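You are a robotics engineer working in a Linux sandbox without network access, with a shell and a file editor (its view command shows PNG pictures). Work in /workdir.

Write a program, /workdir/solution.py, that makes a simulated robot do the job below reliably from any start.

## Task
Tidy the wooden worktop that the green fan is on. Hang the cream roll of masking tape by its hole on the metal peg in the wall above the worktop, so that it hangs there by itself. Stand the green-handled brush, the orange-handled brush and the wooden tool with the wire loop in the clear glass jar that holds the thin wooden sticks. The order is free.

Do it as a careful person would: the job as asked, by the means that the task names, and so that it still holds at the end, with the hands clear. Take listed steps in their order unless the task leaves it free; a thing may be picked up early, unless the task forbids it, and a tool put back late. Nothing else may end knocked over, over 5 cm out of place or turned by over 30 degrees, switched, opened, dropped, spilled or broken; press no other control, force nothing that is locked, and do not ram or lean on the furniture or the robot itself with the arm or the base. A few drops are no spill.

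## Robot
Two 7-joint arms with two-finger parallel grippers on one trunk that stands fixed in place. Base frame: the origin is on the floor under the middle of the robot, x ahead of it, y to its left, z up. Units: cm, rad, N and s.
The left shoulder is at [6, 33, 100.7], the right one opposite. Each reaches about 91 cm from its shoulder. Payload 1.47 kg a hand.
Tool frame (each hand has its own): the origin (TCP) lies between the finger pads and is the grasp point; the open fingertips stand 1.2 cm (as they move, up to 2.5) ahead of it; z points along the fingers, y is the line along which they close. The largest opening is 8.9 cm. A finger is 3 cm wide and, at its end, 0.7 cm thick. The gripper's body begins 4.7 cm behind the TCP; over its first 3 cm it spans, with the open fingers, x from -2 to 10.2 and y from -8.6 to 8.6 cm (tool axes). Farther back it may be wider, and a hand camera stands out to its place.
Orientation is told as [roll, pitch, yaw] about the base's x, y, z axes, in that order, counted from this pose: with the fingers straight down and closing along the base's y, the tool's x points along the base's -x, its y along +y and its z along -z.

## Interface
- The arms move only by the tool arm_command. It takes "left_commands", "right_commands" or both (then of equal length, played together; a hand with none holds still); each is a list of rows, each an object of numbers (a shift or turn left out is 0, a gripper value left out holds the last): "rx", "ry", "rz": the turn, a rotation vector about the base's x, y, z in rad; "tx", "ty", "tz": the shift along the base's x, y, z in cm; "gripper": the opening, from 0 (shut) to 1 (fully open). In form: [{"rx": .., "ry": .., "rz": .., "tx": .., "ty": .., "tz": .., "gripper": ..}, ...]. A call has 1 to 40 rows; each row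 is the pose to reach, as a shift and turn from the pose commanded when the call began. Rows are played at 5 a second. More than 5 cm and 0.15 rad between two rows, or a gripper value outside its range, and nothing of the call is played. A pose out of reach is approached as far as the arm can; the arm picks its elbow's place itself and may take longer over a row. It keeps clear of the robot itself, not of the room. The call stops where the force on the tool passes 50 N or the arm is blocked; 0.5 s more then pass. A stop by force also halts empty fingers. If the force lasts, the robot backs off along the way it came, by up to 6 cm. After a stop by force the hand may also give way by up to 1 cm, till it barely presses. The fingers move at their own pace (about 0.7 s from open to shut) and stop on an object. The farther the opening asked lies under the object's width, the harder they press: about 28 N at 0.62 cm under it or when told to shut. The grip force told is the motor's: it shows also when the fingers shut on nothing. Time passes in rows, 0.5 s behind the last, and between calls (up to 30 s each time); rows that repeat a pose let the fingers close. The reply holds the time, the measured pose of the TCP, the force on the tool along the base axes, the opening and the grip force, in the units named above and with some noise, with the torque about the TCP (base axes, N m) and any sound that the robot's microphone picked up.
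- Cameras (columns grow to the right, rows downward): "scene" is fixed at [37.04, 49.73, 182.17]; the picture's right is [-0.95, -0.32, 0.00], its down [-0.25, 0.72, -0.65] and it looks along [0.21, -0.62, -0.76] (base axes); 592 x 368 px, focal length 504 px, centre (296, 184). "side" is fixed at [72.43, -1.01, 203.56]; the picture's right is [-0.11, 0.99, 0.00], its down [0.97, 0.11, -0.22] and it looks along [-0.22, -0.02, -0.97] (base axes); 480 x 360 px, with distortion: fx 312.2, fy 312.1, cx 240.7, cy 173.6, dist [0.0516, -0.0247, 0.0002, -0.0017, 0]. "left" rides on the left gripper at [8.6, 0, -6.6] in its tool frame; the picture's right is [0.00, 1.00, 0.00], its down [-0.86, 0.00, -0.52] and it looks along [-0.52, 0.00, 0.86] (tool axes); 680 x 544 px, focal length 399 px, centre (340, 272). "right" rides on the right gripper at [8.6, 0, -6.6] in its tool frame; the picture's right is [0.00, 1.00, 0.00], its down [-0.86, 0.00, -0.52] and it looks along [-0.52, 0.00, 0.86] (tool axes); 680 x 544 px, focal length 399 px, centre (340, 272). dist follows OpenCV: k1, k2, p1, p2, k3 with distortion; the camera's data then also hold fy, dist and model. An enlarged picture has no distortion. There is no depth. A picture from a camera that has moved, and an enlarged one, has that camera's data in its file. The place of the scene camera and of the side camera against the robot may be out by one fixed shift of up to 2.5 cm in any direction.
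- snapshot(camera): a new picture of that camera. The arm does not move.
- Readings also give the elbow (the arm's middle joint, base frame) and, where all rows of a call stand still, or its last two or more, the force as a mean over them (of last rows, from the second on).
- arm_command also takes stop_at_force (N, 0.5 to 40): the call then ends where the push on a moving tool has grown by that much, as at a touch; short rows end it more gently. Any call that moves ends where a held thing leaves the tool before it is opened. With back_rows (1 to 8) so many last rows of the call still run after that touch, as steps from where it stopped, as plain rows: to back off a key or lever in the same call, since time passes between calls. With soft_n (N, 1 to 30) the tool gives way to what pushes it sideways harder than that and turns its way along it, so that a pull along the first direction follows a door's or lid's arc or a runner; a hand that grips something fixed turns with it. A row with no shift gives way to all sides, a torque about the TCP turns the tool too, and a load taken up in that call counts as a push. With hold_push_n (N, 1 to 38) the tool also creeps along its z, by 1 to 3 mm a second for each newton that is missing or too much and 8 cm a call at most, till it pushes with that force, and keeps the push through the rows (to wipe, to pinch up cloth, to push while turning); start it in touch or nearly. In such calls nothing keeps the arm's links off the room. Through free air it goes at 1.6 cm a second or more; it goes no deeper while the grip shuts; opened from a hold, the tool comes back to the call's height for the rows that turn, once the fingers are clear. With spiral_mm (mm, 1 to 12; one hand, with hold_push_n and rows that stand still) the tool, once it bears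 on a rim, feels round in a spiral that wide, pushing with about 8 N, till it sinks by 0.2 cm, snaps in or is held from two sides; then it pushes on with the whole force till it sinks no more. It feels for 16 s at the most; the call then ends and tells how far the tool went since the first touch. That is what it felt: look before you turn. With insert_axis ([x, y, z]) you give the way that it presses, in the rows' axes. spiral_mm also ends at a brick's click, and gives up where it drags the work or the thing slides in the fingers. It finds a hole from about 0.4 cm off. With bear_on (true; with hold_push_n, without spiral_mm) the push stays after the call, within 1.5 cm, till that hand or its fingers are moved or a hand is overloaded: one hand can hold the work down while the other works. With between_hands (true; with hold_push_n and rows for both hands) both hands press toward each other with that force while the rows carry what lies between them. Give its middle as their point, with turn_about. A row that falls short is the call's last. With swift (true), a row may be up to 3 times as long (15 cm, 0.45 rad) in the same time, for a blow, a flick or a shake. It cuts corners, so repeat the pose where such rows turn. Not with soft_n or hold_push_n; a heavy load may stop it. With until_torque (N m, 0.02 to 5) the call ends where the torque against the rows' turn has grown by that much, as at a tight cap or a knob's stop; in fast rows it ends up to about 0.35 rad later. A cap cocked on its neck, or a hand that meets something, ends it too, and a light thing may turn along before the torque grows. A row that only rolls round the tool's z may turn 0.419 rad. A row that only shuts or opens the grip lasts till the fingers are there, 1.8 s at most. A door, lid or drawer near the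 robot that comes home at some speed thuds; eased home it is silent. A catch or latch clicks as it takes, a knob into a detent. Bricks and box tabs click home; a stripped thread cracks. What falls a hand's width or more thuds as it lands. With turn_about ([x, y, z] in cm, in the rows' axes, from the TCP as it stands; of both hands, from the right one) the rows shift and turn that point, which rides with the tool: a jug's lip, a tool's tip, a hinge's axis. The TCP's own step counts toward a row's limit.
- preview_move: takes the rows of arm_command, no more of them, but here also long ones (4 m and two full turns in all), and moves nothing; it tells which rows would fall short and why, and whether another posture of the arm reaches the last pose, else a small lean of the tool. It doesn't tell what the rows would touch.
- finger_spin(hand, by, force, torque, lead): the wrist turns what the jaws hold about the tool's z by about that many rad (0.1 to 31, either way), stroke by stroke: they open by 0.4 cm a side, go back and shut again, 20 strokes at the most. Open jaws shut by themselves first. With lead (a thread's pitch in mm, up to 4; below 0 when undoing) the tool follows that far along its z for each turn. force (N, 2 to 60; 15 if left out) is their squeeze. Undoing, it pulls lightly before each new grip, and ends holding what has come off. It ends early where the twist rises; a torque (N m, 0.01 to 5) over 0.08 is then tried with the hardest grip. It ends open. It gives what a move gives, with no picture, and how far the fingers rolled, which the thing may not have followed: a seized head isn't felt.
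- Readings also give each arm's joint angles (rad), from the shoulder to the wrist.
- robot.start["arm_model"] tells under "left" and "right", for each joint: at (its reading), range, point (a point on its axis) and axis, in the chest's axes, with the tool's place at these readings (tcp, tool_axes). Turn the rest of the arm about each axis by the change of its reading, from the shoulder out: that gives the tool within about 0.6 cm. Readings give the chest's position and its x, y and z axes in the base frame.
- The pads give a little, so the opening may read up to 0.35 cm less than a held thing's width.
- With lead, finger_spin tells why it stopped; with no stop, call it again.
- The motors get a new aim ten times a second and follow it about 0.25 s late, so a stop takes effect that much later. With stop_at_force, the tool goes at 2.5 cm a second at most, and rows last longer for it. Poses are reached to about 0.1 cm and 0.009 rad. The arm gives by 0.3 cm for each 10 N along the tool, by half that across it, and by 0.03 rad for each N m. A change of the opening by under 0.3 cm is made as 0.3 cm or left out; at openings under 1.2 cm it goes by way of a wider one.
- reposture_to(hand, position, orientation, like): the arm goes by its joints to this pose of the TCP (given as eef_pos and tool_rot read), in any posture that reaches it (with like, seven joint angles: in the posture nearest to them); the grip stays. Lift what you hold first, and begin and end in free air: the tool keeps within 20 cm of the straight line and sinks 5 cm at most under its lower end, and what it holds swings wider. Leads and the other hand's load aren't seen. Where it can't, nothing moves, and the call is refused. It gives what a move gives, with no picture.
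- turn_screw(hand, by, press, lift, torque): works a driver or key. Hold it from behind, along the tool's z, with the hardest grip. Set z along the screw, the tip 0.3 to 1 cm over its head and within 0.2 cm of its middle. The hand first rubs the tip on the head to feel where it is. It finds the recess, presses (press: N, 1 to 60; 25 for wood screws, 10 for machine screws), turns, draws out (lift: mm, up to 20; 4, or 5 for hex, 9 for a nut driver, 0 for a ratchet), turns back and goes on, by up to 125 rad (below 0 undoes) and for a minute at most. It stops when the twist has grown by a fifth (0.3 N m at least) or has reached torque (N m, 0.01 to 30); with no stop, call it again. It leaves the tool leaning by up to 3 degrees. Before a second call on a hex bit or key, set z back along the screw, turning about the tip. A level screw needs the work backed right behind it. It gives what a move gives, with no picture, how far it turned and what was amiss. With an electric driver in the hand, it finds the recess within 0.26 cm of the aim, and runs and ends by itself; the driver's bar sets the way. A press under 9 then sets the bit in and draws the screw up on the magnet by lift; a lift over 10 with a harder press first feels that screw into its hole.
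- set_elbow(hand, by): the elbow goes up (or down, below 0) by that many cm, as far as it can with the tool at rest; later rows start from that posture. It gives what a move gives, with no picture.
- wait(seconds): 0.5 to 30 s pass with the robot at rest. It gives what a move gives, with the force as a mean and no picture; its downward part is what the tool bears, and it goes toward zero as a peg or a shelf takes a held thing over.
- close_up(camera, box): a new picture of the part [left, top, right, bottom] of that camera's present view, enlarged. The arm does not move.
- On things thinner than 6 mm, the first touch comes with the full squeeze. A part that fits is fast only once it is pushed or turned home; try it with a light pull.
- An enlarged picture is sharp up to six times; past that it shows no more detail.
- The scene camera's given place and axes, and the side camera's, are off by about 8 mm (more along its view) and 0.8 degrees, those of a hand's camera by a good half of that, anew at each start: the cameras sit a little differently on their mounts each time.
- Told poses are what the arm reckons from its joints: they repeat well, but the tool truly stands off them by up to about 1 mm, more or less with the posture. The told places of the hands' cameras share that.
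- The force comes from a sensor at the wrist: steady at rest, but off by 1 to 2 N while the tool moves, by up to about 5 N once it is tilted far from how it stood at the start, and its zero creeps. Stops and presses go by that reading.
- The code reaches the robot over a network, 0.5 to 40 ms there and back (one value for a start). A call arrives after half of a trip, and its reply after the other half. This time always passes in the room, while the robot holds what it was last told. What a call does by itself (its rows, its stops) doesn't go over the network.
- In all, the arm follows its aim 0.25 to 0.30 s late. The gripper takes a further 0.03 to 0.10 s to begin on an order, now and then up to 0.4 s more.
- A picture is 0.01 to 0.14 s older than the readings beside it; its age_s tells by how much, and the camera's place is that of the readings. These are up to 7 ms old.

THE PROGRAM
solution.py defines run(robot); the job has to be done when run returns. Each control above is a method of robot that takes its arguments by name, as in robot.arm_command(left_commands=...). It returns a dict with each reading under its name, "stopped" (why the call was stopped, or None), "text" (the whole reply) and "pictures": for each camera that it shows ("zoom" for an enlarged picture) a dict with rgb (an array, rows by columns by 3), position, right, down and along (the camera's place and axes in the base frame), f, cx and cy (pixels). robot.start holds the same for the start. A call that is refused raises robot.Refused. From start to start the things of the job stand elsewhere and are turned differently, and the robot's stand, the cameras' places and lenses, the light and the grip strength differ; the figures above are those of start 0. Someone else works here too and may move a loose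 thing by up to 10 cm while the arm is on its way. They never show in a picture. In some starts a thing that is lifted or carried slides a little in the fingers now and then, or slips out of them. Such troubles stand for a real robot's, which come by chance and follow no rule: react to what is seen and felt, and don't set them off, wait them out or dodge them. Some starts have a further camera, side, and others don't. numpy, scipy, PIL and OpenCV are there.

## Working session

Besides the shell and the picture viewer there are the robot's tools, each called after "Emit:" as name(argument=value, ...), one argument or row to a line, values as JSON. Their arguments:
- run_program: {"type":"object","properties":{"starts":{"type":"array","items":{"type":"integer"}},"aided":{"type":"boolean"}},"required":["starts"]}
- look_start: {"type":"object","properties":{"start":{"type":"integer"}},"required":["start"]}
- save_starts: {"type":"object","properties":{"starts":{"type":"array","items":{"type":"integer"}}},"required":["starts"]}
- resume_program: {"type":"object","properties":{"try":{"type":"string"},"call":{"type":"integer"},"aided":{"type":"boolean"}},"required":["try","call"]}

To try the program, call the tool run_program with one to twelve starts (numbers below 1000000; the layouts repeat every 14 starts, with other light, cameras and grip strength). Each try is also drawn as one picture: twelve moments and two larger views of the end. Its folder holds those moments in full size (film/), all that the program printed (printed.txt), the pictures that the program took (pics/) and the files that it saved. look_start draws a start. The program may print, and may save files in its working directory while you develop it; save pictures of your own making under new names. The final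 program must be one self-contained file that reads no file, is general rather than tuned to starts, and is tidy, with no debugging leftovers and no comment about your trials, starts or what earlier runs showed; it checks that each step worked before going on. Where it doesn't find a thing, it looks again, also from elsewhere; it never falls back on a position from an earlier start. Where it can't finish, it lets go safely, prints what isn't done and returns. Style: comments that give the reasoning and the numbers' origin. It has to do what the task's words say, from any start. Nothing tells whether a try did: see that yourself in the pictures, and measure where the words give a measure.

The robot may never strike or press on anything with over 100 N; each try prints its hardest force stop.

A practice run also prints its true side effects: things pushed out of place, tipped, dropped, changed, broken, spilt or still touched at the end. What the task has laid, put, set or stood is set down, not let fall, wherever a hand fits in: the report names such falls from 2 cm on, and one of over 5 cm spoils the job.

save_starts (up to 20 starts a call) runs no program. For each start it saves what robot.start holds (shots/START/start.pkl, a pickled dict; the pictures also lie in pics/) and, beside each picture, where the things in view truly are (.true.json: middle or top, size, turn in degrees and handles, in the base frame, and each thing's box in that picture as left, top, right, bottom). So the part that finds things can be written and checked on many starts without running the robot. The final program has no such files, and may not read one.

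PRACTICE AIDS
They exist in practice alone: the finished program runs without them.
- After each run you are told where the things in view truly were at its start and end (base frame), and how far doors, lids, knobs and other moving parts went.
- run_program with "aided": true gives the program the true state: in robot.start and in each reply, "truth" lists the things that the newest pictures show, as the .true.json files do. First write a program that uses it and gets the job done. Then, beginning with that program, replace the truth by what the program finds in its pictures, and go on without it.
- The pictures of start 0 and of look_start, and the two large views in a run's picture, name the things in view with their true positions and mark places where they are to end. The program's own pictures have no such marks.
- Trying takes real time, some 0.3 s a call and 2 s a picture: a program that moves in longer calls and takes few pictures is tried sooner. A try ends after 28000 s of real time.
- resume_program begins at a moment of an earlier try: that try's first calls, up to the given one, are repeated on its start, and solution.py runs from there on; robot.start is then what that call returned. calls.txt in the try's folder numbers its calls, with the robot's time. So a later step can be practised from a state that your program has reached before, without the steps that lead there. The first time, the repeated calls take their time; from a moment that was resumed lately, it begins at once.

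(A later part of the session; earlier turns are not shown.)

```bash
cd /workdir && sed -n 1180,1547p solution.py
```

```text
        if best > 0.3:
            return True
    return False


# ---------------------------------------------------------------------------
# Taking a tool. The hand leans over its head and pinches the ferrule with the pads' corners.
# A quarter turn then hangs it foot down, with the hand beside the jar and clear of the sticks.
# ---------------------------------------------------------------------------

LEAN = np.radians(55)       # the more the hand leans, the nearer it gets to the rim later
# held: the tool's foot and direction in the tool frame, once the fingers have shut
Grasp = collections.namedtuple("Grasp", "pose opening along held for_jar")
# The outline of a pad, seen along the closing line.
PAD_OUTLINE = np.vstack([np.linspace(a, b, 30) for a, b in itertools.pairwise([
    (-PAD_HALF_WIDTH, 0, -1), (-PAD_HALF_WIDTH, 0, fingertip(1)),
    (PAD_HALF_WIDTH, 0, fingertip(1)), (PAD_HALF_WIDTH, 0, -1)])])


def pinch(tool, place, z, along, yaw, pitch, roll=0.0, spare=0.8, for_jar=False):
    """Grasp of a lying tool at this place along it, with the lowest corner of the pads on the wood."""
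    foot, direction = place
    frame, radius, point = hand_axes(yaw, pitch, roll), tool.radius(along), foot + along * direction
    pad = PAD_OUTLINE @ frame.T
    span = pad[pad[:, 2] < pad[:, 2].min() + 1.5 * radius] @ heading(yaw)      # the part that meets the tool
    skew = abs(np.sin(yaw - bearing(direction)))
    # Room for the tool between the pads, also where it passes askew, and some to spare on each side.
    opening = (np.ptp(span) * skew + 2 * radius) / np.sqrt(1 - skew ** 2) + 2 * spare
    position = point - heading(yaw) * (span.max() + span.min()) / 2
    position[2] = z - pad[:, 2].min() + (opening / 2 + 0.7) * abs(np.sin(roll))
    # Shutting, the pads centre the tool and turn it square to them.
    squared = unit(direction @ frame * (1, 0, 1))
    held = (point - position) @ frame * (1, 0, 1) - along * squared, squared
    return Grasp((position, frame), opening, along, held, for_jar)


def tool_points(tool, place):
    return np.linspace(place[0], place[0] + tool.length * place[1], 12)


def room_for(grasp, solids):
    """Least clearance of the hand on its way down to the grasp."""
    poses = [shifted(grasp.pose, rise * UP) for rise in (0, HOVER / 2, HOVER)]
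    room = np.inf if all(map(reachable, poses)) else -np.inf
    for pose in poses:
        room = min(room, clearance(pose, grasp.opening, solids)) if room > 0 else room
    return room


def jar_pinch(tool, place, z):
    return pinch(tool, place, z, tool.pinch, bearing(-place[1]), LEAN, for_jar=True)


def tool_grasps(scene, tool):
    """Grasps, best first: the one that serves for the jar, then any by which to lay the tool somewhere better."""
    place, z, solids = scene.lying[tool], scene.top.z, scene.solids("worktop", tool.name)
    grasp = jar_pinch(tool, place, z)
    # The pads need the wood under them to feel its level.
    if room_for(grasp, solids) > 1.2 and scene.top.holds(place[0] + tool.pinch * place[1], 1.0):
        yield grasp
    alongs = [along for along in np.arange(1.5, tool.handle + 1, 1.0)
              if tool.radius(along) > 0.24 and scene.top.holds(place[0] + along * place[1], 1.0)]
    pitches = (0, 15, -15, 30, -30, 45, 60)
    # Square grasps first; only a tool wedged between obstacles needs the hand askew or tipped sideways.
    for skews, rolls, spare, least in (((0,), (0,), 0.8, 1.2), ((0, 15, -15, 30, -30, 40, -40), (0, 5, -5), 0.45, 0.2)):
        rated = []
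        for along, side, pitch, skew, roll in itertools.product(alongs, (0, 180), pitches, skews, rolls):
            if roll and tool.radius(along) < 0.35:      # tipped pads would miss a thin handle
                continue
            yaw = bearing(place[1]) + np.radians(side + skew)
            grasp = pinch(tool, place, z, along, yaw, np.radians(pitch), np.radians(roll), spare)
            room = room_for(grasp, solids)
            if room > least:
                # A tool taken askew swings round as the pads shut, and needs room for that and for the lift.
                swung = grasp.pose[0] + tool_points(tool, grasp.held) @ grasp.pose[1].T
                lifted = swung + np.outer((0, 1, 2), UP)[:, None]
                cramped = max(1.0 - min(solid.clearance(lifted).min() for solid in solids), 0)
                awkward = abs(along - tool.length / 2) / 20 + abs(pitch) / 200 + abs(skew) / 150 + abs(roll) / 25
                rated.append((min(room, 2.0) - cramped - awkward, grasp))
        yield from (grasp for _, grasp in sorted(rated, key=lambda pair: -pair[0])[:8])


def look_at_tool(scene, tool):
    """Find the tool anew from close above, and return how far it has moved. Two views a sidestep apart agree
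    only on what lies on the wood, not on glare or the sticks. They aim short, to see past the fingers."""
    before = tool_points(tool, scene.lying[tool])
    centre = before.mean(0)
    out = heading(bearing(centre - SHOULDER))
    views = [scene.look(centre + 33 * UP + aside * np.cross(UP, out), centre - 6 * out, out) for aside in (4, -4)]
    place = find_lying_tool(tool, views, scene.top, centre, 19)
    if place is None:
        raise Trouble(f"the {tool.name} is no longer near where it was seen")
    scene.lying[tool] = place
    return np.linalg.norm(tool_points(tool, place) - before, axis=1).max()


def tool_in_place(scene, tool, grasp):
    """Whether the tool still shows at its place, from just above the grasp. Only a plain view tells it lengthwise."""
    foot, direction = scene.lying[tool]
    seen, score = fit_lying_tool(ToolMatch(tool, [scene.picture()]), foot, direction)
    shift = seen[0] - foot + grasp.along * (seen[1] - direction)
    return (score > TOOL_GLIMPSED and abs(np.cross(direction, shift)[2]) < 0.3
            and (score < TOOL_SEEN or abs(shift @ direction) < 0.8))


def take_tool(scene, tool):
    """Grip the tool and lift it a little. Returns the grasp."""
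    hand, doubted = scene.hand, False
    for _ in range(5):
        # If the look from above finds it unmoved after a doubt, the fingers only hid it.
        certain = look_at_tool(scene, tool) < 0.4 and doubted
        for grasp in tool_grasps(scene, tool):
            hand.grip(grasp.opening)
            if scene.reach(shifted(grasp.pose, HOVER * UP)):
                break
        else:
            raise Trouble(f"the hand cannot get at the {tool.name}")
        doubted = not (certain or tool_in_place(scene, tool, grasp))
        if doubted:
            continue
        if not hand.feel(shifted(grasp.pose, 0.5 * UP), 3.0, 0.3):
            hand.feel(shifted(grasp.pose, -0.8 * UP), 3.0, 0.08)      # slowly, so that the pads barely press the wood
        # Higher than the wood, the fingers have come down on the tool or on something else.
        if hand.pose[0][2] - grasp.pose[0][2] < 0.35:
            hand.go(shifted(hand.pose, 0.05 * UP))
            width = 2 * tool.radius(grasp.along)
            if scene.shut_on(max(width - 0.4, 0.2), width + 0.35, [tool_points(tool, grasp.held)]):
                del scene.lying[tool]
                scene.let_into_jar.discard(tool)
                return grasp
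        hand.go(shifted(grasp.pose, HOVER * UP), 1.0)
    raise Trouble(f"the fingers did not get hold of the {tool.name}")


def lay_tool(scene, tool, grasp):
    """Lay the held tool down in the open, turned so that the hand can lean over its head."""
    top, solids, (position, frame) = scene.top, scene.solids("worktop"), scene.taken_at[0]
    spots = grid(top.middle, 24, 3.0, top.z + max(tool.radii)).reshape(-1, 3)
    # Nearest first to a spot 6 cm short of the middle, which is clear of the things along the wall.
    spots = spots[np.argsort(np.linalg.norm(spots - top.middle + (6, 0, 0), axis=1))]
    spots = spots[top.holds(spots, tool.length / 2 + 1)]
    for least, centre, swing in itertools.product((3.0, 1.5), spots, (45, 75, 15, 105, -15, -45)):
        direction = -heading(bearing(centre - SHOULDER) + np.radians(swing))
        place = centre - direction * tool.length / 2, direction
        laid = turn((bearing(direction) - bearing(frame @ grasp.held[1])) * UP) @ frame
        pose = np.append((centre - laid @ tool_points(tool, grasp.held).mean(0))[:2], position[2]), laid
        next_grasp = jar_pinch(tool, place, top.z)      # it has to work even if the tool rolls a little
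        if (min(solid.clearance(tool_points(tool, place)) for solid in solids) > least
                and reachable(next_grasp.pose, 4.0) and room_for(next_grasp, solids) > least
                and room_for(grasp._replace(pose=pose), solids) > least
                and scene.reach(shifted(pose, HOVER * UP))):
            break
    else:
        raise Trouble(f"no free place to lay the {tool.name}")
    scene.set_down(pose, grasp.opening)
    scene.lying[tool] = place


# ---------------------------------------------------------------------------
# Standing it in the jar.
# ---------------------------------------------------------------------------

ENTRY_RADIUS = 1.8      # the foot goes down this far from the jar's axis, on the hand's side of the sticks
ABOVE_RIM = (JAR_HEIGHT + 2.0) * UP
RELEASE_OPENING = 1.8


def entry_sides(scene, tried):
    """Sides of the jar (as angles), best first: free of sticks, toward the open worktop, not tried in vain.
    From above, an empty jar shows only circles: any edge across them belongs to something that stands in it."""
    view, offsets = scene.look_into_jar(), grid((0, 0), JAR_RADIUS, 0.05, 0)
    sheet = cv2.GaussianBlur(view.sample(view.tone, scene.jar + JAR_HEIGHT * UP + offsets), (0, 0), 1.5)
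    gx, gy = (cv2.Sobel(sheet, cv2.CV_32F, *order) / 2 for order in ((1, 0), (0, 1)))
    radius, angle = np.linalg.norm(offsets, axis=-1), np.arctan2(offsets[..., 1], offsets[..., 0])
    across = np.linalg.norm(gx * offsets[..., 1:2] - gy * offsets[..., :1], axis=-1) / np.maximum(radius, 0.5)
    # The floor shows within 2 cm of the middle, and feet there do no harm. What shows further out leans on the rim.
    clutter = np.clip(across / 0.1 - 0.5, 0, 1) * (radius > 2.1) * (radius < JAR_RADIUS - 0.1)

    def cost(side):
        def near(other, width):
            return np.exp(-(wrap(other - side) / width) ** 2)

        return (np.sum(clutter * near(angle, 1.0)) / max(clutter.sum(), 1)
                - 0.2 * near(bearing(scene.top.middle - scene.jar), 1.0)
                + sum(0.2 * near(other, 0.3) for other in tried))

    sides = sorted(np.radians(np.arange(-180, 180, 10)), key=cost)
    return sides


def holding_pose(held, foot, side):
    """Hand pose, on that side, that has the held tool's foot at this place. Its head leans 4 degrees
    away from the hand, so that it tips toward the far rim when it is let go."""
    frame = hand_axes(side, np.arctan2(held[1][0], -held[1][2]) + np.radians(4))
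    return foot - frame @ held[0], frame


def withdrawn(pose, side):
    """Where the open fingers are clear of the tool that they have let go."""
    return shifted(pose, -3 * pose[1][:, 2] + 2 * heading(side) + UP)


def wait_by_jar(scene, held, side):
    """Hold the tool upright on that side of the jar, where the camera has the jar's foot in view and
    bare wood behind the tool's foot. False if there is no such place, or no room to go in from there."""
    out, solids = heading(side), scene.solids("worktop")
    lowest = holding_pose(held, scene.jar + ENTRY_RADIUS * out + 2 * UP, side)
    if not all(reachable(pose) and clearance(pose, RELEASE_OPENING, scene.solids("jar", "sticks")) > 1.0
               for pose in (lowest, withdrawn(lowest, side))):
        return False
    for away, aside in itertools.product((13, 18), (7, -7, 10, -10)):
        foot = scene.jar + ABOVE_RIM + away * out + aside * np.cross(UP, out)
        pose = holding_pose(held, foot, side)
        # Lines of sight past the last 3 cm of the tool and 3 cm more, from there on to the wood.
        eye, ends = pose[0] + pose[1] @ CAMERA_AT, foot + np.outer((-3, -1.5, 0, 1.5, 3), UP)
        behind = np.linspace(ends, eye + (ends - eye) * (scene.top.z - eye[2]) / (ends[:, 2:] - eye[2]), 12)
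        if (min(solid.clearance(behind).min() for solid in solids) > 1.5 and scene.top.holds(behind[-1], 1).all()
                and reachable(pose, 2.0) and scene.reach(pose)):
            return True
    return False


def lower_into_jar(scene, tool, gripped, side):
    """From beside the jar, take the tool down into it. False, with the tool outside again, if it did not go in."""
    hand, out = scene.hand, heading(side)
    held = held_tool(tool, scene.picture(), gripped)
    if held is None:
        raise Trouble(f"the {tool.name} is not seen in the hand")
    scene.load = [tool_points(tool, held)]
    if not scene.sees_jar():
        return False
    # The foot comes in over the rim from outside the sticks' reach.
    outside, entry = (holding_pose(held, scene.jar + ABOVE_RIM + away * out, side) for away in (7, ENTRY_RADIUS))
    hand.follow(between(hand.pose, outside, 2.0) + between(outside, entry, 1.0))
    # Down till the foot feels the floor or the fingers are 0.35 cm above the rim.
    points = entry[0] + hand_points(RELEASE_OPENING) @ entry[1].T - scene.jar
    over_rim = points[np.linalg.norm(points[:, :2], axis=1) < JAR_RADIUS + 0.3]
    depth = min(over_rim[:, 2].min() - JAR_HEIGHT - 0.35, ABOVE_RIM[2] - JAR_FLOOR + 0.4)
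    touched = hand.feel(shifted(entry, -depth * UP), 2.5, 0.3)
    # Stopped over 1.5 cm short, it has met a stick or the rim, unless it has slipped in by itself.
    if hand.shut or (entry[0][2] - hand.pose[0][2] > depth - 1.5 and scene.sees_jar()):
        return True
    hand.follow(between(hand.pose, entry, 1.0) + between(entry, outside, 1.0))
    return False


def stand_tool(scene, tool, gripped, sides):
    hand, tried = scene.hand, []
    for _ in range(5):
        side = next((side for side in sides if wait_by_jar(scene, gripped, side)), None)
        if side is None:
            raise Trouble("the hand cannot get at the jar")
        if lower_into_jar(scene, tool, gripped, side):
            scene.let_go(RELEASE_OPENING)
            scene.let_into_jar.add(tool)
            hand.go(withdrawn(hand.pose, side), 0.7)
            hand.go(shifted(hand.pose, 5 * UP + heading(side)))
            return
        tried.append(side)
        sides = entry_sides(scene, tried)
    raise Trouble(f"the {tool.name} did not go into the jar")


def carry_to_jar(scene, tool):
    # The jar is looked into first, so that the tool is carried only a short way, and low.
    sides = entry_sides(scene, [])
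    for _ in range(4):
        grasp = take_tool(scene, tool)
        if grasp.for_jar:
            return stand_tool(scene, tool, grasp.held, sides)
        lay_tool(scene, tool, grasp)
    raise Trouble(f"the {tool.name} could not be turned to suit the hand")


def shows_in_jar(scene, tool):
    """Whether the tool is seen in the jar. Sticks may hide it from one side, so the hand looks from up to three."""
    for angle in bearing(scene.top.middle - scene.jar) + np.radians((25, -20, 95)):
        eye = scene.jar + 18 * heading(angle) + 30 * UP
        view = scene.look(eye, scene.jar + 5 * UP, heading(angle - np.pi / 2), zoom=2)
        if standing_score(tool, view, scene.jar) > TOOL_STANDS:
            return True
    return False


# ---------------------------------------------------------------------------
# The job.
# ---------------------------------------------------------------------------

ROLL = collections.namedtuple("Thing", "name")("roll of tape")
THINGS = [ROLL, *TOOLS]
ROUNDS = 8


def park_left_arm(robot):
    """The right arm works alone and reaches across to about y = 20; the left hand waits well clear of that."""
    shift = max(42 - robot.start["left_eef_pos"][1], 0)
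    robot.arm_command(left_commands=[{"ty": float(y)} for y in np.linspace(0, shift, 14)[1:]])


def tidy_roll(scene):
    """Hang the roll up if it lies on the worktop, and see that it hangs."""
    if scene.peg is None:
        scene.find_peg()
    if scene.roll is not None:
        hang_roll(scene)
    if not roll_hangs(scene):
        raise Trouble("the roll is not seen on the peg")


def tidy_tool(scene, tool):
    """Stand the tool in the jar if it lies on the worktop, and see that it stands there."""
    if tool in scene.lying:
        if tool in scene.let_into_jar and shows_in_jar(scene, tool):
            del scene.lying[tool]       # what was taken for it outside is something else
            return
        carry_to_jar(scene, tool)
    if shows_in_jar(scene, tool):
        return
    if tool not in scene.let_into_jar:
        raise Trouble(f"the {tool.name} is not seen in the jar")
    # Pale wood behind glass and brushes may not show at all. It went in, so it is there unless it lies outside.
    scene.survey()
    if tool in scene.lying:
        raise Trouble(f"the {tool.name} lies outside the jar")


def recover(scene):
    """Put back what the hand still holds, and withdraw."""
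    if scene.load and not scene.hand.shut:
        scene.put_back()
    scene.load = []
    if scene.top:
        scene.rest()


def run(robot):
    """Go through the things in rounds. A setback passes on to the next thing, after a fresh survey.
    Once all are in place, one more round only looks whether they have stayed there."""
    scene, undone, surveyed = Scene(Hand(robot)), set(THINGS), False
    park_left_arm(robot)
    for _ in range(ROUNDS):
        last_look = not undone
        for thing in THINGS:
            try:
                if not surveyed:
                    recover(scene)
                    scene.survey()
                    surveyed = True
                if thing is ROLL:
                    tidy_roll(scene)
                else:
                    tidy_tool(scene, thing)
                undone.discard(thing)
            except (Trouble, robot.Refused) as trouble:
                print(f"Setback with the {thing.name}: {trouble}")
                undone.add(thing)
                surveyed = False
        if last_look and not undone:
            break
    for _ in range(3):
        try:
            recover(scene)
            break
        except (Trouble, robot.Refused) as trouble:
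            print(f"Setback while withdrawing: {trouble}")
    for thing in THINGS:
        if thing in undone:
            print(f"Not done: the {thing.name} is not seen in its place.")
```

```bash
cd /workdir && cp solution.py dev/final_v1.py && python -c "import ast;ast.parse(open('solution.py').read())" && python -m pyflakes solution.py 2>&1 | head
```

```text
python3.13: No module named pyflakes
```

Emit:
run_program(
  starts=[200,201,202,203,204,205,206,207,208,209,210,211],
)

```text
start 200: the program ran to its end; ended at 585 s after 309 calls; force stops 0; side effects: none; picture: runs/021_start200/film.png
truly, at the start (base frame, cm): masking tape roll middle [53.8, -27.0, 87.9], turned -90.0 degrees; wall peg top [81.5, 0.0, 127.5], turned -90.0 degrees; worn green brush middle [38.2, -11.0, 87.3], turned 168.0 degrees; stick jar top [49.8, -46.0, 87.5], turned -90.0 degrees; worn orange brush middle [48.7, -2.7, 87.3], turned 156.0 degrees; wire loop tool middle [53.8, -38.0, 87.4], turned -29.0 degrees; tap spout middle [71.7, 37.5, 113.0], turned to 0.0 degrees (shut 0.0, open 60.0)
truly, at the end (base frame, cm): masking tape roll middle [81.6, 0.0, 123.5], turned -83.0 degrees; wall peg top [81.5, 0.0, 127.5], turned -90.0 degrees; worn green brush middle [50.4, -45.9, 95.3], turned 77.0 degrees; stick jar top [49.8, -46.0, 87.5], turned -90.0 degrees; worn orange brush middle [49.4, -45.9, 95.2], turned 68.0 degrees; wire loop tool middle [50.6, -46.0, 93.0], turned -62.0 degrees; fan rotor middle [67.8, -10.0, 100.5], turned to -0.0 degrees (shut 0.0, open 360.0); wooden dowel middle [48.6, -46.5, 94.5], turned -166.0 degrees; wooden dowel middle [49.0, -46.7, 94.4], turned -162.0 degrees; wooden dowel middle [49.3, -47.7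, 95.0], turned -158.0 degrees; wooden dowel middle [50.2, -47.3, 94.4], turned -35.0 degrees; tap spout middle [71.7, 37.5, 113.0], turned to 0.0 degrees (shut 0.0, open 60.0); stick jar middle [49.8, -46.0, 92.3], turned -90.0 degrees; small drying fan middle [68.0, -10.0, 98.0], turned -90.0 degrees; small rings drawer middle [70.5, -34.7, 93.6], slid to 0.0 (shut 0.0, open 8.5); dial middle [37.0, -48.0, 91.8], turned to 0.0 degrees (shut 0.0, open 355.0)
truly, parts that move: tap spout turns from 0 (shut) to 60 (open) degrees: 0 at the start, 0 to 0 on the way, 0 at the end; fan rotor turns from 0 (shut) to 360 (open) degrees: -0 at the start, -0 to -0 on the way, -0 at the end; fan switch slides from 0 (shut) to 14 (open) mm: 0 at the start, 0 to 0 on the way, 0 at the end; dial turns from 0 (shut) to 355 (open) degrees: 0 at the start, 0 to 0 on the way, 0 at the end; small rings drawer slides from 0 (shut) to 85 (open) mm: 0 at the start, 0 to 0 on the way, 0 at the end; small beads drawer slides from 0 (shut) to 85 (open) mm: 0 at the start, 0 to 0 on the way, 0 at the end; small bells drawer slides from 0 (shut) to 85 (open) mm: 0 at the start, 0 to 0 on the way, 0 at the end; small hooks drawer slides from 0 (shut) to 85 (open) mm: 0 at the start, 0 to 0 on the way, 0 at the end

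start 201: the program ran to its end; ended at 558 s after 295 calls; force stops 0; side effects: none; picture: runs/021_start201/film.png
truly, at the start (base frame, cm): masking tape roll middle [53.8, -32.0, 87.9], turned -90.0 degrees; wall peg top [81.5, -5.0, 127.5], turned -90.0 degrees; worn green brush middle [42.4, -24.8, 87.3], turned 90.0 degrees; stick jar top [49.8, -51.0, 87.5], turned -90.0 degrees; worn orange brush middle [54.6, -2.8, 87.3], turned 8.0 degrees; wire loop tool middle [57.8, -46.1, 87.4], turned -90.0 degrees; tap spout middle [71.7, 32.5, 113.0], turned to 0.0 degrees (shut 0.0, open 60.0)
truly, at the end (base frame, cm): masking tape roll middle [81.7, -5.0, 123.5], turned -84.0 degrees; wall peg top [81.5, -5.0, 127.5], turned -90.0 degrees; worn green brush middle [50.0, -51.9, 94.9], turned 78.0 degrees; stick jar top [49.8, -51.0, 87.5], turned -90.0 degrees; worn orange brush middle [49.4, -51.5, 95.0], turned 76.0 degrees; wire loop tool middle [51.1, -51.2, 93.1], turned -82.0 degrees; fan rotor middle [67.8, -15.0, 100.5], turned to -0.0 degrees (shut 0.0, open 360.0); wooden dowel middle [48.7, -51.3, 94.4], turned -166.0 degrees; wooden dowel middle [49.0, -51.6, 94.3], turned -163.0 degrees; wooden dowel middle [49.3, -52.7, 95.0], turned -157.0 degrees; wooden dowel middle [50.2, -52.3, 94.4], turned -36.0 degrees; tap spout middle [71.7, 32.5, 113.0], turned to 0.0 degrees (shut 0.0, open 60.0); stick jar middle [49.8, -51.0, 92.3], turned -90.0 degrees; small drying fan middle [68.0, -15.0, 98.0], turned -90.0 degrees; small rings drawer middle [70.5, -39.7, 93.6], slid to 0.0 (shut 0.0, open 8.5); dial middle [37.0, -53.0, 91.8], turned to 0.0 degrees (shut 0.0, open 355.0)
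truly, parts that move: tap spout turns from 0 (shut) to 60 (open) degrees: 0 at the start, 0 to 0 on the way, 0 at the end; fan rotor turns from 0 (shut) to 360 (open) degrees: -0 at the start, -0 to -0 on the way, -0 at the end; fan switch slides from 0 (shut) to 14 (open) mm: 0 at the start, 0 to 0 on the way, 0 at the end; small rings drawer slides from 0 (shut) to 85 (open) mm: 0 at the start, 0 to 0 on the way, 0 at the end; dial turns from 0 (shut) to 355 (open) degrees: 0 at the start, 0 to 0 on the way, 0 at the end; small beads drawer slides from 0 (shut) to 85 (open) mm: 0 at the start, 0 to 0 on the way, 0 at the end; small bells drawer slides from 0 (shut) to 85 (open) mm: 0 at the start, 0 to 0 on the way, 0 at the end; small hooks drawer slides from 0 (shut) to 85 (open) mm: 0 at the start, 0 to 0 on the way, 0 at the end

start 202: the program ran to its end; ended at 576 s after 299 calls; force stops 0; side effects: none; picture: runs/021_start202/film.png
truly, at the start (base frame, cm): masking tape roll middle [48.8, -22.0, 87.9], turned -90.0 degrees; wall peg top [76.5, 5.0, 127.5], turned -90.0 degrees; worn green brush middle [36.8, 4.6, 87.3], turned 90.0 degrees; stick jar top [44.8, -41.0, 87.5], turned -90.0 degrees; worn orange brush middle [50.8, -1.0, 87.3], turned 109.0 degrees; wire loop tool middle [50.5, -32.7, 87.4], turned -145.0 degrees
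truly, at the end (base frame, cm): masking tape roll middle [76.7, 5.0, 123.5], turned -87.0 degrees; wall peg top [76.5, 5.0, 127.5], turned -90.0 degrees; worn green brush middle [45.0, -41.9, 94.8], turned 93.0 degrees; stick jar top [44.8, -41.0, 87.5], turned -90.0 degrees; worn orange brush middle [45.3, -41.3, 95.1], turned 84.0 degrees; wire loop tool middle [46.1, -41.1, 93.1], turned -83.0 degrees; fan rotor middle [62.8, -5.0, 100.5], turned to -0.0 degrees (shut 0.0, open 360.0); wooden dowel middle [43.7, -41.4, 94.4], turned -164.0 degrees; wooden dowel middle [44.0, -41.7, 94.3], turned -162.0 degrees; wooden dowel middle [44.3, -42.7, 95.0], turned -158.0 degrees; wooden dowel middle [45.1, -42.3, 94.4], turned -35.0 degrees; tap spout middle [66.7, 42.5, 113.0], turned to 0.0 degrees (shut 0.0, open 60.0); stick jar middle [44.8, -41.0, 92.3], turned -90.0 degrees; small drying fan middle [63.0, -5.0, 98.0], turned -90.0 degrees; small rings drawer middle [65.5, -29.7, 93.6], slid to 0.0 (shut 0.0, open 8.5); dial middle [32.0, -43.0, 91.8], turned to 0.0 degrees (shut 0.0, open 355.0)
truly, parts that move: tap spout turns from 0 (shut) to 60 (open) degrees: 0 at the start, 0 to 0 on the way, 0 at the end; fan rotor turns from 0 (shut) to 360 (open) degrees: -0 at the start, -0 to -0 on the way, -0 at the end; fan switch slides from 0 (shut) to 14 (open) mm: 0 at the start, 0 to 0 on the way, 0 at the end; dial turns from 0 (shut) to 355 (open) degrees: 0 at the start, 0 to 0 on the way, 0 at the end; small rings drawer slides from 0 (shut) to 85 (open) mm: 0 at the start, 0 to 0 on the way, 0 at the end; small beads drawer slides from 0 (shut) to 85 (open) mm: 0 at the start, 0 to 0 on the way, 0 at the end; small bells drawer slides from 0 (shut) to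 85 (open) mm: 0 at the start, 0 to 0 on the way, 0 at the end; small hooks drawer slides from 0 (shut) to 85 (open) mm: 0 at the start, 0 to 0 on the way, 0 at the end

start 203: the program ran to its end; ended at 564 s after 295 calls; force stops 0; side effects: none; picture: runs/021_start203/film.png
truly, at the start (base frame, cm): masking tape roll middle [48.8, -27.0, 87.9], turned -90.0 degrees; wall peg top [76.5, 0.0, 127.5], turned -90.0 degrees; worn green brush middle [49.1, -9.0, 87.3], turned 133.0 degrees; stick jar top [44.8, -46.0, 87.5], turned -90.0 degrees; worn orange brush middle [40.0, 1.0, 87.3], turned 170.0 degrees; wire loop tool middle [60.9, -23.1, 87.4], turned -21.0 degrees; tap spout middle [66.7, 37.5, 113.0], turned to 0.0 degrees (shut 0.0, open 60.0)
truly, at the end (base frame, cm): masking tape roll middle [76.9, -0.1, 123.4], turned -84.0 degrees; wall peg top [76.5, 0.0, 127.5], turned -90.0 degrees; worn green brush middle [44.4, -46.5, 95.1], turned 69.0 degrees; stick jar top [44.8, -46.0, 87.5], turned -90.0 degrees; worn orange brush middle [44.3, -45.7, 95.1], turned 47.0 degrees; wire loop tool middle [43.8, -45.4, 93.1], turned -129.0 degrees; tap spout middle [66.7, 37.5, 113.0], turned to 0.0 degrees (shut 0.0, open 60.0); fan rotor middle [62.8, -10.0, 100.5], turned to -0.0 degrees (shut 0.0, open 360.0); wooden dowel middle [43.7, -46.4, 94.4], turned -162.0 degrees; wooden dowel middle [44.1, -46.6, 94.3], turned -157.0 degrees; wooden dowel middle [44.3, -47.7, 95.0], turned -156.0 degrees; wooden dowel middle [45.1, -47.2, 94.4], turned -37.0 degrees; stick jar middle [44.8, -46.0, 92.3], turned -90.0 degrees; small drying fan middle [63.0, -10.0, 98.0], turned -90.0 degrees; small rings drawer middle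 [65.5, -34.7, 93.6], slid to 0.0 (shut 0.0, open 8.5); dial middle [32.0, -48.0, 91.8], turned to 0.0 degrees (shut 0.0, open 355.0)
truly, parts that move: tap spout turns from 0 (shut) to 60 (open) degrees: 0 at the start, 0 to 0 on the way, 0 at the end; fan rotor turns from 0 (shut) to 360 (open) degrees: -0 at the start, -0 to -0 on the way, -0 at the end; fan switch slides from 0 (shut) to 14 (open) mm: 0 at the start, 0 to 0 on the way, 0 at the end; dial turns from 0 (shut) to 355 (open) degrees: 0 at the start, 0 to 0 on the way, 0 at the end; small rings drawer slides from 0 (shut) to 85 (open) mm: 0 at the start, 0 to 0 on the way, 0 at the end; small beads drawer slides from 0 (shut) to 85 (open) mm: 0 at the start, 0 to 0 on the way, 0 at the end; small bells drawer slides from 0 (shut) to 85 (open) mm: 0 at the start, 0 to 0 on the way, 0 at the end; small hooks drawer slides from 0 (shut) to 85 (open) mm: 0 at the start, 0 to 0 on the way, 0 at the end

start 204: the program ran to its end; ended at 562 s after 293 calls; force stops 0; side effects: none; picture: runs/021_start204/film.png
truly, at the start (base frame, cm): masking tape roll middle [53.8, -22.0, 87.9], turned -90.0 degrees; wall peg top [81.5, 5.0, 127.5], turned -90.0 degrees; worn green brush middle [51.8, 5.7, 87.3], turned -168.0 degrees; stick jar top [49.8, -41.0, 87.5], turned -90.0 degrees; worn orange brush middle [31.1, -8.8, 87.3], turned 134.0 degrees; wire loop tool middle [40.5, -22.5, 87.4], turned -82.0 degrees; tap spout middle [71.7, 42.5, 113.0], turned to 0.0 degrees (shut 0.0, open 60.0)
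truly, at the end (base frame, cm): masking tape roll middle [81.8, 5.0, 123.5], turned -84.0 degrees; wall peg top [81.5, 5.0, 127.5], turned -90.0 degrees; worn green brush middle [49.9, -41.8, 94.9], turned 65.0 degrees; stick jar top [49.8, -41.0, 87.5], turned -90.0 degrees; worn orange brush middle [49.2, -41.1, 95.0], turned 55.0 degrees; wire loop tool middle [48.9, -40.3, 93.1], turned -133.0 degrees; fan rotor middle [67.8, -5.0, 100.5], turned to -0.0 degrees (shut 0.0, open 360.0); wooden dowel middle [48.8, -41.2, 94.4], turned -159.0 degrees; wooden dowel middle [49.0, -41.6, 94.3], turned -159.0 degrees; wooden dowel middle [49.3, -42.6, 95.0], turned -156.0 degrees; tap spout middle [71.7, 42.5, 113.0], turned to 0.0 degrees (shut 0.0, open 60.0); wooden dowel middle [50.2, -42.2, 94.4], turned -39.0 degrees; stick jar middle [49.8, -41.0, 92.3], turned -90.0 degrees; small drying fan middle [68.0, -5.0, 98.0], turned -90.0 degrees; small rings drawer middle [70.5, -29.7, 93.6], slid to 0.0 (shut 0.0, open 8.5); dial middle [37.0, -43.0, 91.8], turned to 0.0 degrees (shut 0.0, open 355.0)
truly, parts that move: tap spout turns from 0 (shut) to 60 (open) degrees: 0 at the start, 0 to 0 on the way, 0 at the end; fan rotor turns from 0 (shut) to 360 (open) degrees: -0 at the start, -0 to -0 on the way, -0 at the end; fan switch slides from 0 (shut) to 14 (open) mm: 0 at the start, 0 to 0 on the way, 0 at the end; dial turns from 0 (shut) to 355 (open) degrees: 0 at the start, 0 to 0 on the way, 0 at the end; small rings drawer slides from 0 (shut) to 85 (open) mm: 0 at the start, 0 to 0 on the way, 0 at the end; small beads drawer slides from 0 (shut) to 85 (open) mm: 0 at the start, 0 to 0 on the way, 0 at the end; small bells drawer slides from 0 (shut) to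 85 (open) mm: 0 at the start, 0 to 0 on the way, 0 at the end; small hooks drawer slides from 0 (shut) to 85 (open) mm: 0 at the start, 0 to 0 on the way, 0 at the end

start 205: the program ran to its end; ended at 635 s after 335 calls; force stops 0; side effects: none; picture: runs/021_start205/film.png
truly, at the start (base frame, cm): masking tape roll middle [53.8, -22.0, 87.9], turned -90.0 degrees; wall peg top [81.5, 5.0, 127.5], turned -90.0 degrees; worn green brush middle [36.5, -9.6, 87.3], turned -173.0 degrees; stick jar top [49.8, -41.0, 87.5], turned -90.0 degrees; worn orange brush middle [54.7, -5.1, 87.3], turned 77.0 degrees; wire loop tool middle [55.8, -32.9, 87.4], turned 18.0 degrees; tap spout middle [71.7, 42.5, 113.0], turned to 0.0 degrees (shut 0.0, open 60.0)
truly, at the end (base frame, cm): masking tape roll middle [81.6, 5.0, 123.5], turned -90.0 degrees; wall peg top [81.5, 5.0, 127.5], turned -90.0 degrees; worn green brush middle [51.5, -41.3, 95.1], turned 111.0 degrees; stick jar top [49.8, -41.0, 87.5], turned -90.0 degrees; worn orange brush middle [50.5, -40.1, 95.5], turned 104.0 degrees; wire loop tool middle [50.4, -40.8, 93.0], turned -59.0 degrees; tap spout middle [71.7, 42.5, 113.0], turned to 0.0 degrees (shut 0.0, open 60.0); fan rotor middle [67.8, -5.0, 100.5], turned to -0.0 degrees (shut 0.0, open 360.0); wooden dowel middle [48.7, -41.3, 94.4], turned -163.0 degrees; wooden dowel middle [49.0, -41.6, 94.3], turned -162.0 degrees; wooden dowel middle [49.3, -42.7, 95.0], turned -156.0 degrees; wooden dowel middle [50.1, -42.2, 94.4], turned -37.0 degrees; stick jar middle [49.8, -41.0, 92.3], turned -90.0 degrees; small drying fan middle [68.0, -5.0, 98.0], turned -90.0 degrees; small rings drawer middle [70.5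, -29.7, 93.6], slid to 0.0 (shut 0.0, open 8.5); dial middle [37.0, -43.0, 91.8], turned to 0.0 degrees (shut 0.0, open 355.0)
truly, parts that move: tap spout turns from 0 (shut) to 60 (open) degrees: 0 at the start, 0 to 0 on the way, 0 at the end; fan rotor turns from 0 (shut) to 360 (open) degrees: -0 at the start, -0 to -0 on the way, -0 at the end; fan switch slides from 0 (shut) to 14 (open) mm: 0 at the start, 0 to 0 on the way, 0 at the end; dial turns from 0 (shut) to 355 (open) degrees: 0 at the start, 0 to 0 on the way, 0 at the end; small rings drawer slides from 0 (shut) to 85 (open) mm: 0 at the start, 0 to 0 on the way, 0 at the end; small beads drawer slides from 0 (shut) to 85 (open) mm: 0 at the start, 0 to 0 on the way, 0 at the end; small bells drawer slides from 0 (shut) to 85 (open) mm: 0 at the start, 0 to 0 on the way, 0 at the end; small hooks drawer slides from 0 (shut) to 85 (open) mm: 0 at the start, 0 to 0 on the way, 0 at the end
Setback with the roll of tape: the roll is no longer where it was seen

start 206: the program ran to its end; ended at 443 s after 240 calls; force stops 0; side effects: none; picture: runs/021_start206/film.png
truly, at the start (base frame, cm): masking tape roll middle [58.8, -22.0, 87.9], turned -90.0 degrees; wall peg top [86.5, 5.0, 127.5], turned -90.0 degrees; worn green brush middle [58.1, -4.6, 87.3], turned 71.0 degrees; stick jar top [54.8, -41.0, 87.5], turned -90.0 degrees; worn orange brush middle [41.3, -4.6, 87.3], turned 79.0 degrees; wire loop tool middle [62.5, -32.4, 87.4], turned -36.0 degrees; tap spout middle [76.7, 42.5, 113.0], turned to 0.0 degrees (shut 0.0, open 60.0)
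truly, at the end (base frame, cm): masking tape roll middle [85.7, 4.9, 123.5], turned -84.0 degrees; wall peg top [86.5, 5.0, 127.5], turned -90.0 degrees; worn green brush middle [54.8, -41.9, 94.8], turned 63.0 degrees; stick jar top [54.8, -41.0, 87.5], turned -90.0 degrees; worn orange brush middle [54.3, -41.3, 95.0], turned 56.0 degrees; wire loop tool middle [53.8, -40.2, 93.0], turned -134.0 degrees; tap spout middle [76.7, 42.5, 113.0], turned to 0.0 degrees (shut 0.0, open 60.0); fan rotor middle [72.8, -5.0, 100.5], turned to -0.0 degrees (shut 0.0, open 360.0); wooden dowel middle [53.7, -41.3, 94.4], turned -159.0 degrees; wooden dowel middle [54.0, -41.6, 94.4], turned -159.0 degrees; wooden dowel middle [54.3, -42.7, 95.0], turned -156.0 degrees; wooden dowel middle [55.2, -42.2, 94.4], turned -37.0 degrees; stick jar middle [54.8, -41.0, 92.3], turned -90.0 degrees; small drying fan middle [73.0, -5.0, 98.0], turned -90.0 degrees; small rings drawer middle [75.5, -29.7, 93.6], slid to 0.0 (shut 0.0, open 8.5); dial middle [42.0, -43.0, 91.8], turned to 0.0 degrees (shut 0.0, open 355.0)
truly, parts that move: tap spout turns from 0 (shut) to 60 (open) degrees: 0 at the start, 0 to 0 on the way, 0 at the end; fan rotor turns from 0 (shut) to 360 (open) degrees: -0 at the start, -0 to -0 on the way, -0 at the end; fan switch slides from 0 (shut) to 14 (open) mm: 0 at the start, 0 to 0 on the way, 0 at the end; dial turns from 0 (shut) to 355 (open) degrees: 0 at the start, 0 to 0 on the way, 0 at the end; small rings drawer slides from 0 (shut) to 85 (open) mm: 0 at the start, 0 to 0 on the way, 0 at the end; small beads drawer slides from 0 (shut) to 85 (open) mm: 0 at the start, 0 to 0 on the way, 0 at the end; small bells drawer slides from 0 (shut) to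 85 (open) mm: 0 at the start, 0 to 0 on the way, 0 at the end; small hooks drawer slides from 0 (shut) to 85 (open) mm: 0 at the start, 0 to 0 on the way, 0 at the end

start 207: the program ran to its end; ended at 486 s after 261 calls; force stops 0; side effects: none; picture: runs/021_start207/film.png
truly, at the start (base frame, cm): masking tape roll middle [53.8, -22.0, 87.9], turned -90.0 degrees; wall peg top [81.5, 5.0, 127.5], turned -90.0 degrees; worn green brush middle [52.4, 5.1, 87.3], turned -104.0 degrees; stick jar top [49.8, -41.0, 87.5], turned -90.0 degrees; worn orange brush middle [32.2, -3.6, 87.3], turned 160.0 degrees; wire loop tool middle [37.6, -33.2, 87.4], turned -28.0 degrees; tap spout middle [71.7, 42.5, 113.0], turned to 0.0 degrees (shut 0.0, open 60.0)
truly, at the end (base frame, cm): masking tape roll middle [82.2, 4.9, 123.4], turned -85.0 degrees; wall peg top [81.5, 5.0, 127.5], turned -90.0 degrees; worn green brush middle [50.0, -41.8, 94.9], turned 87.0 degrees; stick jar top [49.8, -41.0, 87.5], turned -90.0 degrees; worn orange brush middle [50.7, -41.8, 95.1], turned 92.0 degrees; wire loop tool middle [49.3, -40.4, 93.0], turned -102.0 degrees; tap spout middle [71.7, 42.5, 113.0], turned to 0.0 degrees (shut 0.0, open 60.0); fan rotor middle [67.8, -5.0, 100.5], turned to -0.0 degrees (shut 0.0, open 360.0); wooden dowel middle [48.7, -41.3, 94.4], turned -160.0 degrees; wooden dowel middle [49.0, -41.6, 94.4], turned -158.0 degrees; wooden dowel middle [49.3, -42.7, 95.0], turned -156.0 degrees; wooden dowel middle [50.2, -42.2, 94.4], turned -38.0 degrees; stick jar middle [49.8, -41.0, 92.3], turned -90.0 degrees; small drying fan middle [68.0, -5.0, 98.0], turned -90.0 degrees; small rings drawer middle [70.5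, -29.7, 93.6], slid to 0.0 (shut 0.0, open 8.5); dial middle [37.0, -43.0, 91.8], turned to 0.0 degrees (shut 0.0, open 355.0)
truly, parts that move: tap spout turns from 0 (shut) to 60 (open) degrees: 0 at the start, 0 to 0 on the way, 0 at the end; fan rotor turns from 0 (shut) to 360 (open) degrees: -0 at the start, -0 to -0 on the way, -0 at the end; dial turns from 0 (shut) to 355 (open) degrees: 0 at the start, 0 to 0 on the way, 0 at the end; small rings drawer slides from 0 (shut) to 85 (open) mm: 0 at the start, 0 to 0 on the way, 0 at the end; fan switch slides from 0 (shut) to 14 (open) mm: 0 at the start, 0 to 0 on the way, 0 at the end; small beads drawer slides from 0 (shut) to 85 (open) mm: 0 at the start, 0 to 0 on the way, 0 at the end; small bells drawer slides from 0 (shut) to 85 (open) mm: 0 at the start, 0 to 0 on the way, 0 at the end; small hooks drawer slides from 0 (shut) to 85 (open) mm: 0 at the start, 0 to 0 on the way, 0 at the end

start 208: the program ran to its end; ended at 699 s after 374 calls; force stops 0; side effects: none; picture: runs/021_start208/film.png
truly, at the start (base frame, cm): masking tape roll middle [48.8, -27.0, 87.9], turned -90.0 degrees; wall peg top [76.5, 0.0, 127.5], turned -90.0 degrees; worn green brush middle [36.0, 2.7, 87.3], turned -13.0 degrees; stick jar top [44.8, -46.0, 87.5], turned -90.0 degrees; worn orange brush middle [51.5, -4.1, 87.3], turned -116.0 degrees; wire loop tool middle [62.0, -25.0, 87.4], turned -177.0 degrees; tap spout middle [66.7, 37.5, 113.0], turned to 0.0 degrees (shut 0.0, open 60.0); cold tap middle [74.5, 31.1, 93.1], turned to 0.0 degrees (shut 0.0, open 85.0); hot tap middle [74.5, 43.9, 93.1], turned to 0.0 degrees (shut 0.0, open 85.0)
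truly, at the end (base frame, cm): masking tape roll middle [76.8, 0.0, 123.5], turned -84.0 degrees; wall peg top [76.5, 0.0, 127.5], turned -90.0 degrees; worn green brush middle [44.9, -46.9, 94.9], turned 76.0 degrees; stick jar top [44.8, -46.0, 87.5], turned -90.0 degrees; worn orange brush middle [44.5, -46.5, 95.0], turned 77.0 degrees; wire loop tool middle [46.1, -46.1, 93.1], turned -84.0 degrees; tap spout middle [66.7, 37.5, 113.0], turned to 0.0 degrees (shut 0.0, open 60.0); fan rotor middle [62.8, -10.0, 100.5], turned to -0.0 degrees (shut 0.0, open 360.0); wooden dowel middle [43.7, -46.3, 94.4], turned -168.0 degrees; wooden dowel middle [44.0, -46.6, 94.3], turned -164.0 degrees; wooden dowel middle [44.3, -47.7, 95.0], turned -157.0 degrees; wooden dowel middle [45.2, -47.3, 94.4], turned -37.0 degrees; stick jar middle [44.8, -46.0, 92.3], turned -90.0 degrees; small drying fan middle [63.0, -10.0, 98.0], turned -90.0 degrees; small rings drawer middle [65.5, -34.7, 93.6], slid to 0.0 (shut 0.0, open 8.5); hot tap middle [74.5, 43.9, 93.1], turned to 0.0 degrees (shut 0.0, open 85.0)
truly, parts that move: tap spout turns from 0 (shut) to 60 (open) degrees: 0 at the start, 0 to 0 on the way, 0 at the end; cold tap turns from 0 (shut) to 85 (open) degrees: 0 at the start, 0 to 0 on the way, 0 at the end; hot tap turns from 0 (shut) to 85 (open) degrees: 0 at the start, 0 to 0 on the way, 0 at the end; fan rotor turns from 0 (shut) to 360 (open) degrees: -0 at the start, -0 to -0 on the way, -0 at the end; fan switch slides from 0 (shut) to 14 (open) mm: 0 at the start, 0 to 0 on the way, 0 at the end; small rings drawer slides from 0 (shut) to 85 (open) mm: 0 at the start, 0 to 0 on the way, 0 at the end; small beads drawer slides from 0 (shut) to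 85 (open) mm: 0 at the start, 0 to 0 on the way, 0 at the end; dial turns from 0 (shut) to 355 (open) degrees: 0 at the start, 0 to 0 on the way, 0 at the end
Setback with the roll of tape: stopped in row 10 (right hand): the held thing left the tool; the commanded pose is now the measured one

start 209: the program ran to its end; ended at 445 s after 240 calls; force stops 0; side effects: none; picture: runs/021_start209/film.png
truly, at the start (base frame, cm): masking tape roll middle [53.8, -22.0, 87.9], turned -90.0 degrees; wall peg top [81.5, 5.0, 127.5], turned -90.0 degrees; worn green brush middle [42.3, 5.0, 87.3], turned 82.0 degrees; stick jar top [49.8, -41.0, 87.5], turned -90.0 degrees; worn orange brush middle [44.7, -14.1, 87.3], turned -78.0 degrees; wire loop tool middle [52.0, -31.9, 87.4], turned 174.0 degrees; tap spout middle [71.7, 42.5, 113.0], turned to 0.0 degrees (shut 0.0, open 60.0)
truly, at the end (base frame, cm): masking tape roll middle [81.3, 4.9, 123.5], turned -84.0 degrees; wall peg top [81.5, 5.0, 127.5], turned -90.0 degrees; worn green brush middle [49.0, -41.1, 95.0], turned 58.0 degrees; stick jar top [49.8, -41.0, 87.5], turned -90.0 degrees; worn orange brush middle [49.6, -40.9, 95.2], turned 60.0 degrees; wire loop tool middle [50.9, -41.0, 93.1], turned -68.0 degrees; tap spout middle [71.7, 42.5, 113.0], turned to 0.0 degrees (shut 0.0, open 60.0); fan rotor middle [67.8, -5.0, 100.5], turned to -0.0 degrees (shut 0.0, open 360.0); wooden dowel middle [48.6, -41.3, 94.5], turned -167.0 degrees; wooden dowel middle [48.9, -41.6, 94.4], turned -164.0 degrees; wooden dowel middle [49.3, -42.7, 95.0], turned -156.0 degrees; wooden dowel middle [50.2, -42.2, 94.4], turned -36.0 degrees; stick jar middle [49.8, -41.0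, 92.3], turned -90.0 degrees; small drying fan middle [68.0, -5.0, 98.0], turned -90.0 degrees; small rings drawer middle [70.5, -29.7, 93.6], slid to 0.0 (shut 0.0, open 8.5); dial middle [37.0, -43.0, 91.8], turned to 0.0 degrees (shut 0.0, open 355.0)
truly, parts that move: tap spout turns from 0 (shut) to 60 (open) degrees: 0 at the start, 0 to 0 on the way, 0 at the end; fan rotor turns from 0 (shut) to 360 (open) degrees: -0 at the start, -0 to -0 on the way, -0 at the end; fan switch slides from 0 (shut) to 14 (open) mm: 0 at the start, 0 to 0 on the way, 0 at the end; dial turns from 0 (shut) to 355 (open) degrees: 0 at the start, 0 to 0 on the way, 0 at the end; small rings drawer slides from 0 (shut) to 85 (open) mm: 0 at the start, 0 to 0 on the way, 0 at the end; small beads drawer slides from 0 (shut) to 85 (open) mm: 0 at the start, 0 to 0 on the way, 0 at the end; small bells drawer slides from 0 (shut) to 85 (open) mm: 0 at the start, 0 to 0 on the way, 0 at the end; small hooks drawer slides from 0 (shut) to 85 (open) mm: 0 at the start, 0 to 0 on the way, 0 at the end

start 210: the program ran to its end; ended at 475 s after 256 calls; force stops 0; side effects: none; picture: runs/021_start210/film.png
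truly, at the start (base frame, cm): masking tape roll middle [58.8, -27.0, 87.9], turned -90.0 degrees; wall peg top [86.5, 0.0, 127.5], turned -90.0 degrees; worn green brush middle [53.2, -17.9, 87.3], turned -166.0 degrees; stick jar top [54.8, -46.0, 87.5], turned -90.0 degrees; worn orange brush middle [47.6, 1.0, 87.3], turned 127.0 degrees; wire loop tool middle [46.2, -37.4, 87.4], turned 149.0 degrees
truly, at the end (base frame, cm): masking tape roll middle [86.8, 0.0, 123.5], turned -84.0 degrees; wall peg top [86.5, 0.0, 127.5], turned -90.0 degrees; worn green brush middle [55.1, -45.9, 95.2], turned 71.0 degrees; stick jar top [54.8, -46.0, 87.5], turned -90.0 degrees; worn orange brush middle [53.5, -45.8, 95.0], turned 50.0 degrees; wire loop tool middle [54.6, -45.8, 93.1], turned -112.0 degrees; fan rotor middle [72.8, -10.0, 100.5], turned to -0.0 degrees (shut 0.0, open 360.0); wooden dowel middle [53.5, -46.4, 94.5], turned -163.0 degrees; wooden dowel middle [54.0, -46.6, 94.4], turned -159.0 degrees; wooden dowel middle [54.3, -47.7, 95.0], turned -156.0 degrees; wooden dowel middle [55.2, -47.2, 94.4], turned -36.0 degrees; stick jar middle [54.8, -46.0, 92.3], turned -90.0 degrees; small drying fan middle [73.0, -10.0, 98.0], turned -90.0 degrees; small rings drawer middle [75.5, -34.7, 93.6], slid to 0.0 (shut 0.0, open 8.5); dial middle [42.0, -48.0, 91.8], turned to 0.0 degrees (shut 0.0, open 355.0); fan switch middle [69.2, -9.3, 89.6], slid to 0.0 (shut 0.0, open 1.4)
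truly, parts that move: fan rotor turns from 0 (shut) to 360 (open) degrees: -0 at the start, -0 to -0 on the way, -0 at the end; fan switch slides from 0 (shut) to 14 (open) mm: 0 at the start, 0 to 0 on the way, 0 at the end; small rings drawer slides from 0 (shut) to 85 (open) mm: 0 at the start, 0 to 0 on the way, 0 at the end; dial turns from 0 (shut) to 355 (open) degrees: 0 at the start, 0 to 0 on the way, 0 at the end; tap spout turns from 0 (shut) to 60 (open) degrees: 0 at the start, 0 to 0 on the way, 0 at the end; small beads drawer slides from 0 (shut) to 85 (open) mm: 0 at the start, 0 to 0 on the way, 0 at the end; small bells drawer slides from 0 (shut) to 85 (open) mm: 0 at the start, 0 to 0 on the way, 0 at the end; small hooks drawer slides from 0 (shut) to 85 (open) mm: 0 at the start, 0 to 0 on the way, 0 at the end

start 211: the program ran to its end; ended at 602 s after 315 calls; force stops 0; side effects: none; picture: runs/021_start211/film.png
truly, at the start (base frame, cm): masking tape roll middle [53.8, -22.0, 87.9], turned -90.0 degrees; wall peg top [81.5, 5.0, 127.5], turned -90.0 degrees; worn green brush middle [47.1, 6.1, 87.3], turned 144.0 degrees; stick jar top [49.8, -41.0, 87.5], turned -90.0 degrees; worn orange brush middle [34.9, -13.6, 87.3], turned 7.0 degrees; wire loop tool middle [59.6, -38.8, 87.4], turned 110.0 degrees; tap spout middle [71.7, 42.5, 113.0], turned to 0.0 degrees (shut 0.0, open 60.0)
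truly, at the end (base frame, cm): masking tape roll middle [81.7, 4.9, 123.5], turned -84.0 degrees; wall peg top [81.5, 5.0, 127.5], turned -90.0 degrees; worn green brush middle [50.1, -41.8, 94.8], turned 95.0 degrees; stick jar top [49.8, -41.0, 87.5], turned -90.0 degrees; worn orange brush middle [50.5, -41.2, 95.1], turned 95.0 degrees; wire loop tool middle [51.0, -41.0, 93.0], turned -82.0 degrees; fan rotor middle [67.8, -5.0, 100.5], turned to -0.0 degrees (shut 0.0, open 360.0); wooden dowel middle [48.7, -41.3, 94.4], turned -162.0 degrees; wooden dowel middle [49.0, -41.6, 94.3], turned -159.0 degrees; wooden dowel middle [49.3, -42.7, 95.0], turned -156.0 degrees; tap spout middle [71.7, 42.5, 113.0], turned to 0.0 degrees (shut 0.0, open 60.0); wooden dowel middle [50.1, -42.2, 94.4], turned -37.0 degrees; stick jar middle [49.8, -41.0, 92.3], turned -90.0 degrees; small drying fan middle [68.0, -5.0, 98.0], turned -90.0 degrees; small rings drawer middle [70.5, -29.7, 93.6], slid to 0.0 (shut 0.0, open 8.5); dial middle [37.0, -43.0, 91.8], turned to 0.0 degrees (shut 0.0, open 355.0)
truly, parts that move: tap spout turns from 0 (shut) to 60 (open) degrees: 0 at the start, 0 to 0 on the way, 0 at the end; fan rotor turns from 0 (shut) to 360 (open) degrees: -0 at the start, -0 to -0 on the way, -0 at the end; dial turns from 0 (shut) to 355 (open) degrees: 0 at the start, 0 to 0 on the way, 0 at the end; small rings drawer slides from 0 (shut) to 85 (open) mm: 0 at the start, 0 to 0 on the way, 0 at the end; fan switch slides from 0 (shut) to 14 (open) mm: 0 at the start, 0 to 0 on the way, 0 at the end; small beads drawer slides from 0 (shut) to 85 (open) mm: 0 at the start, 0 to 0 on the way, 0 at the end; small bells drawer slides from 0 (shut) to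 85 (open) mm: 0 at the start, 0 to 0 on the way, 0 at the end; small hooks drawer slides from 0 (shut) to 85 (open) mm: 0 at the start, 0 to 0 on the way, 0 at the end
```

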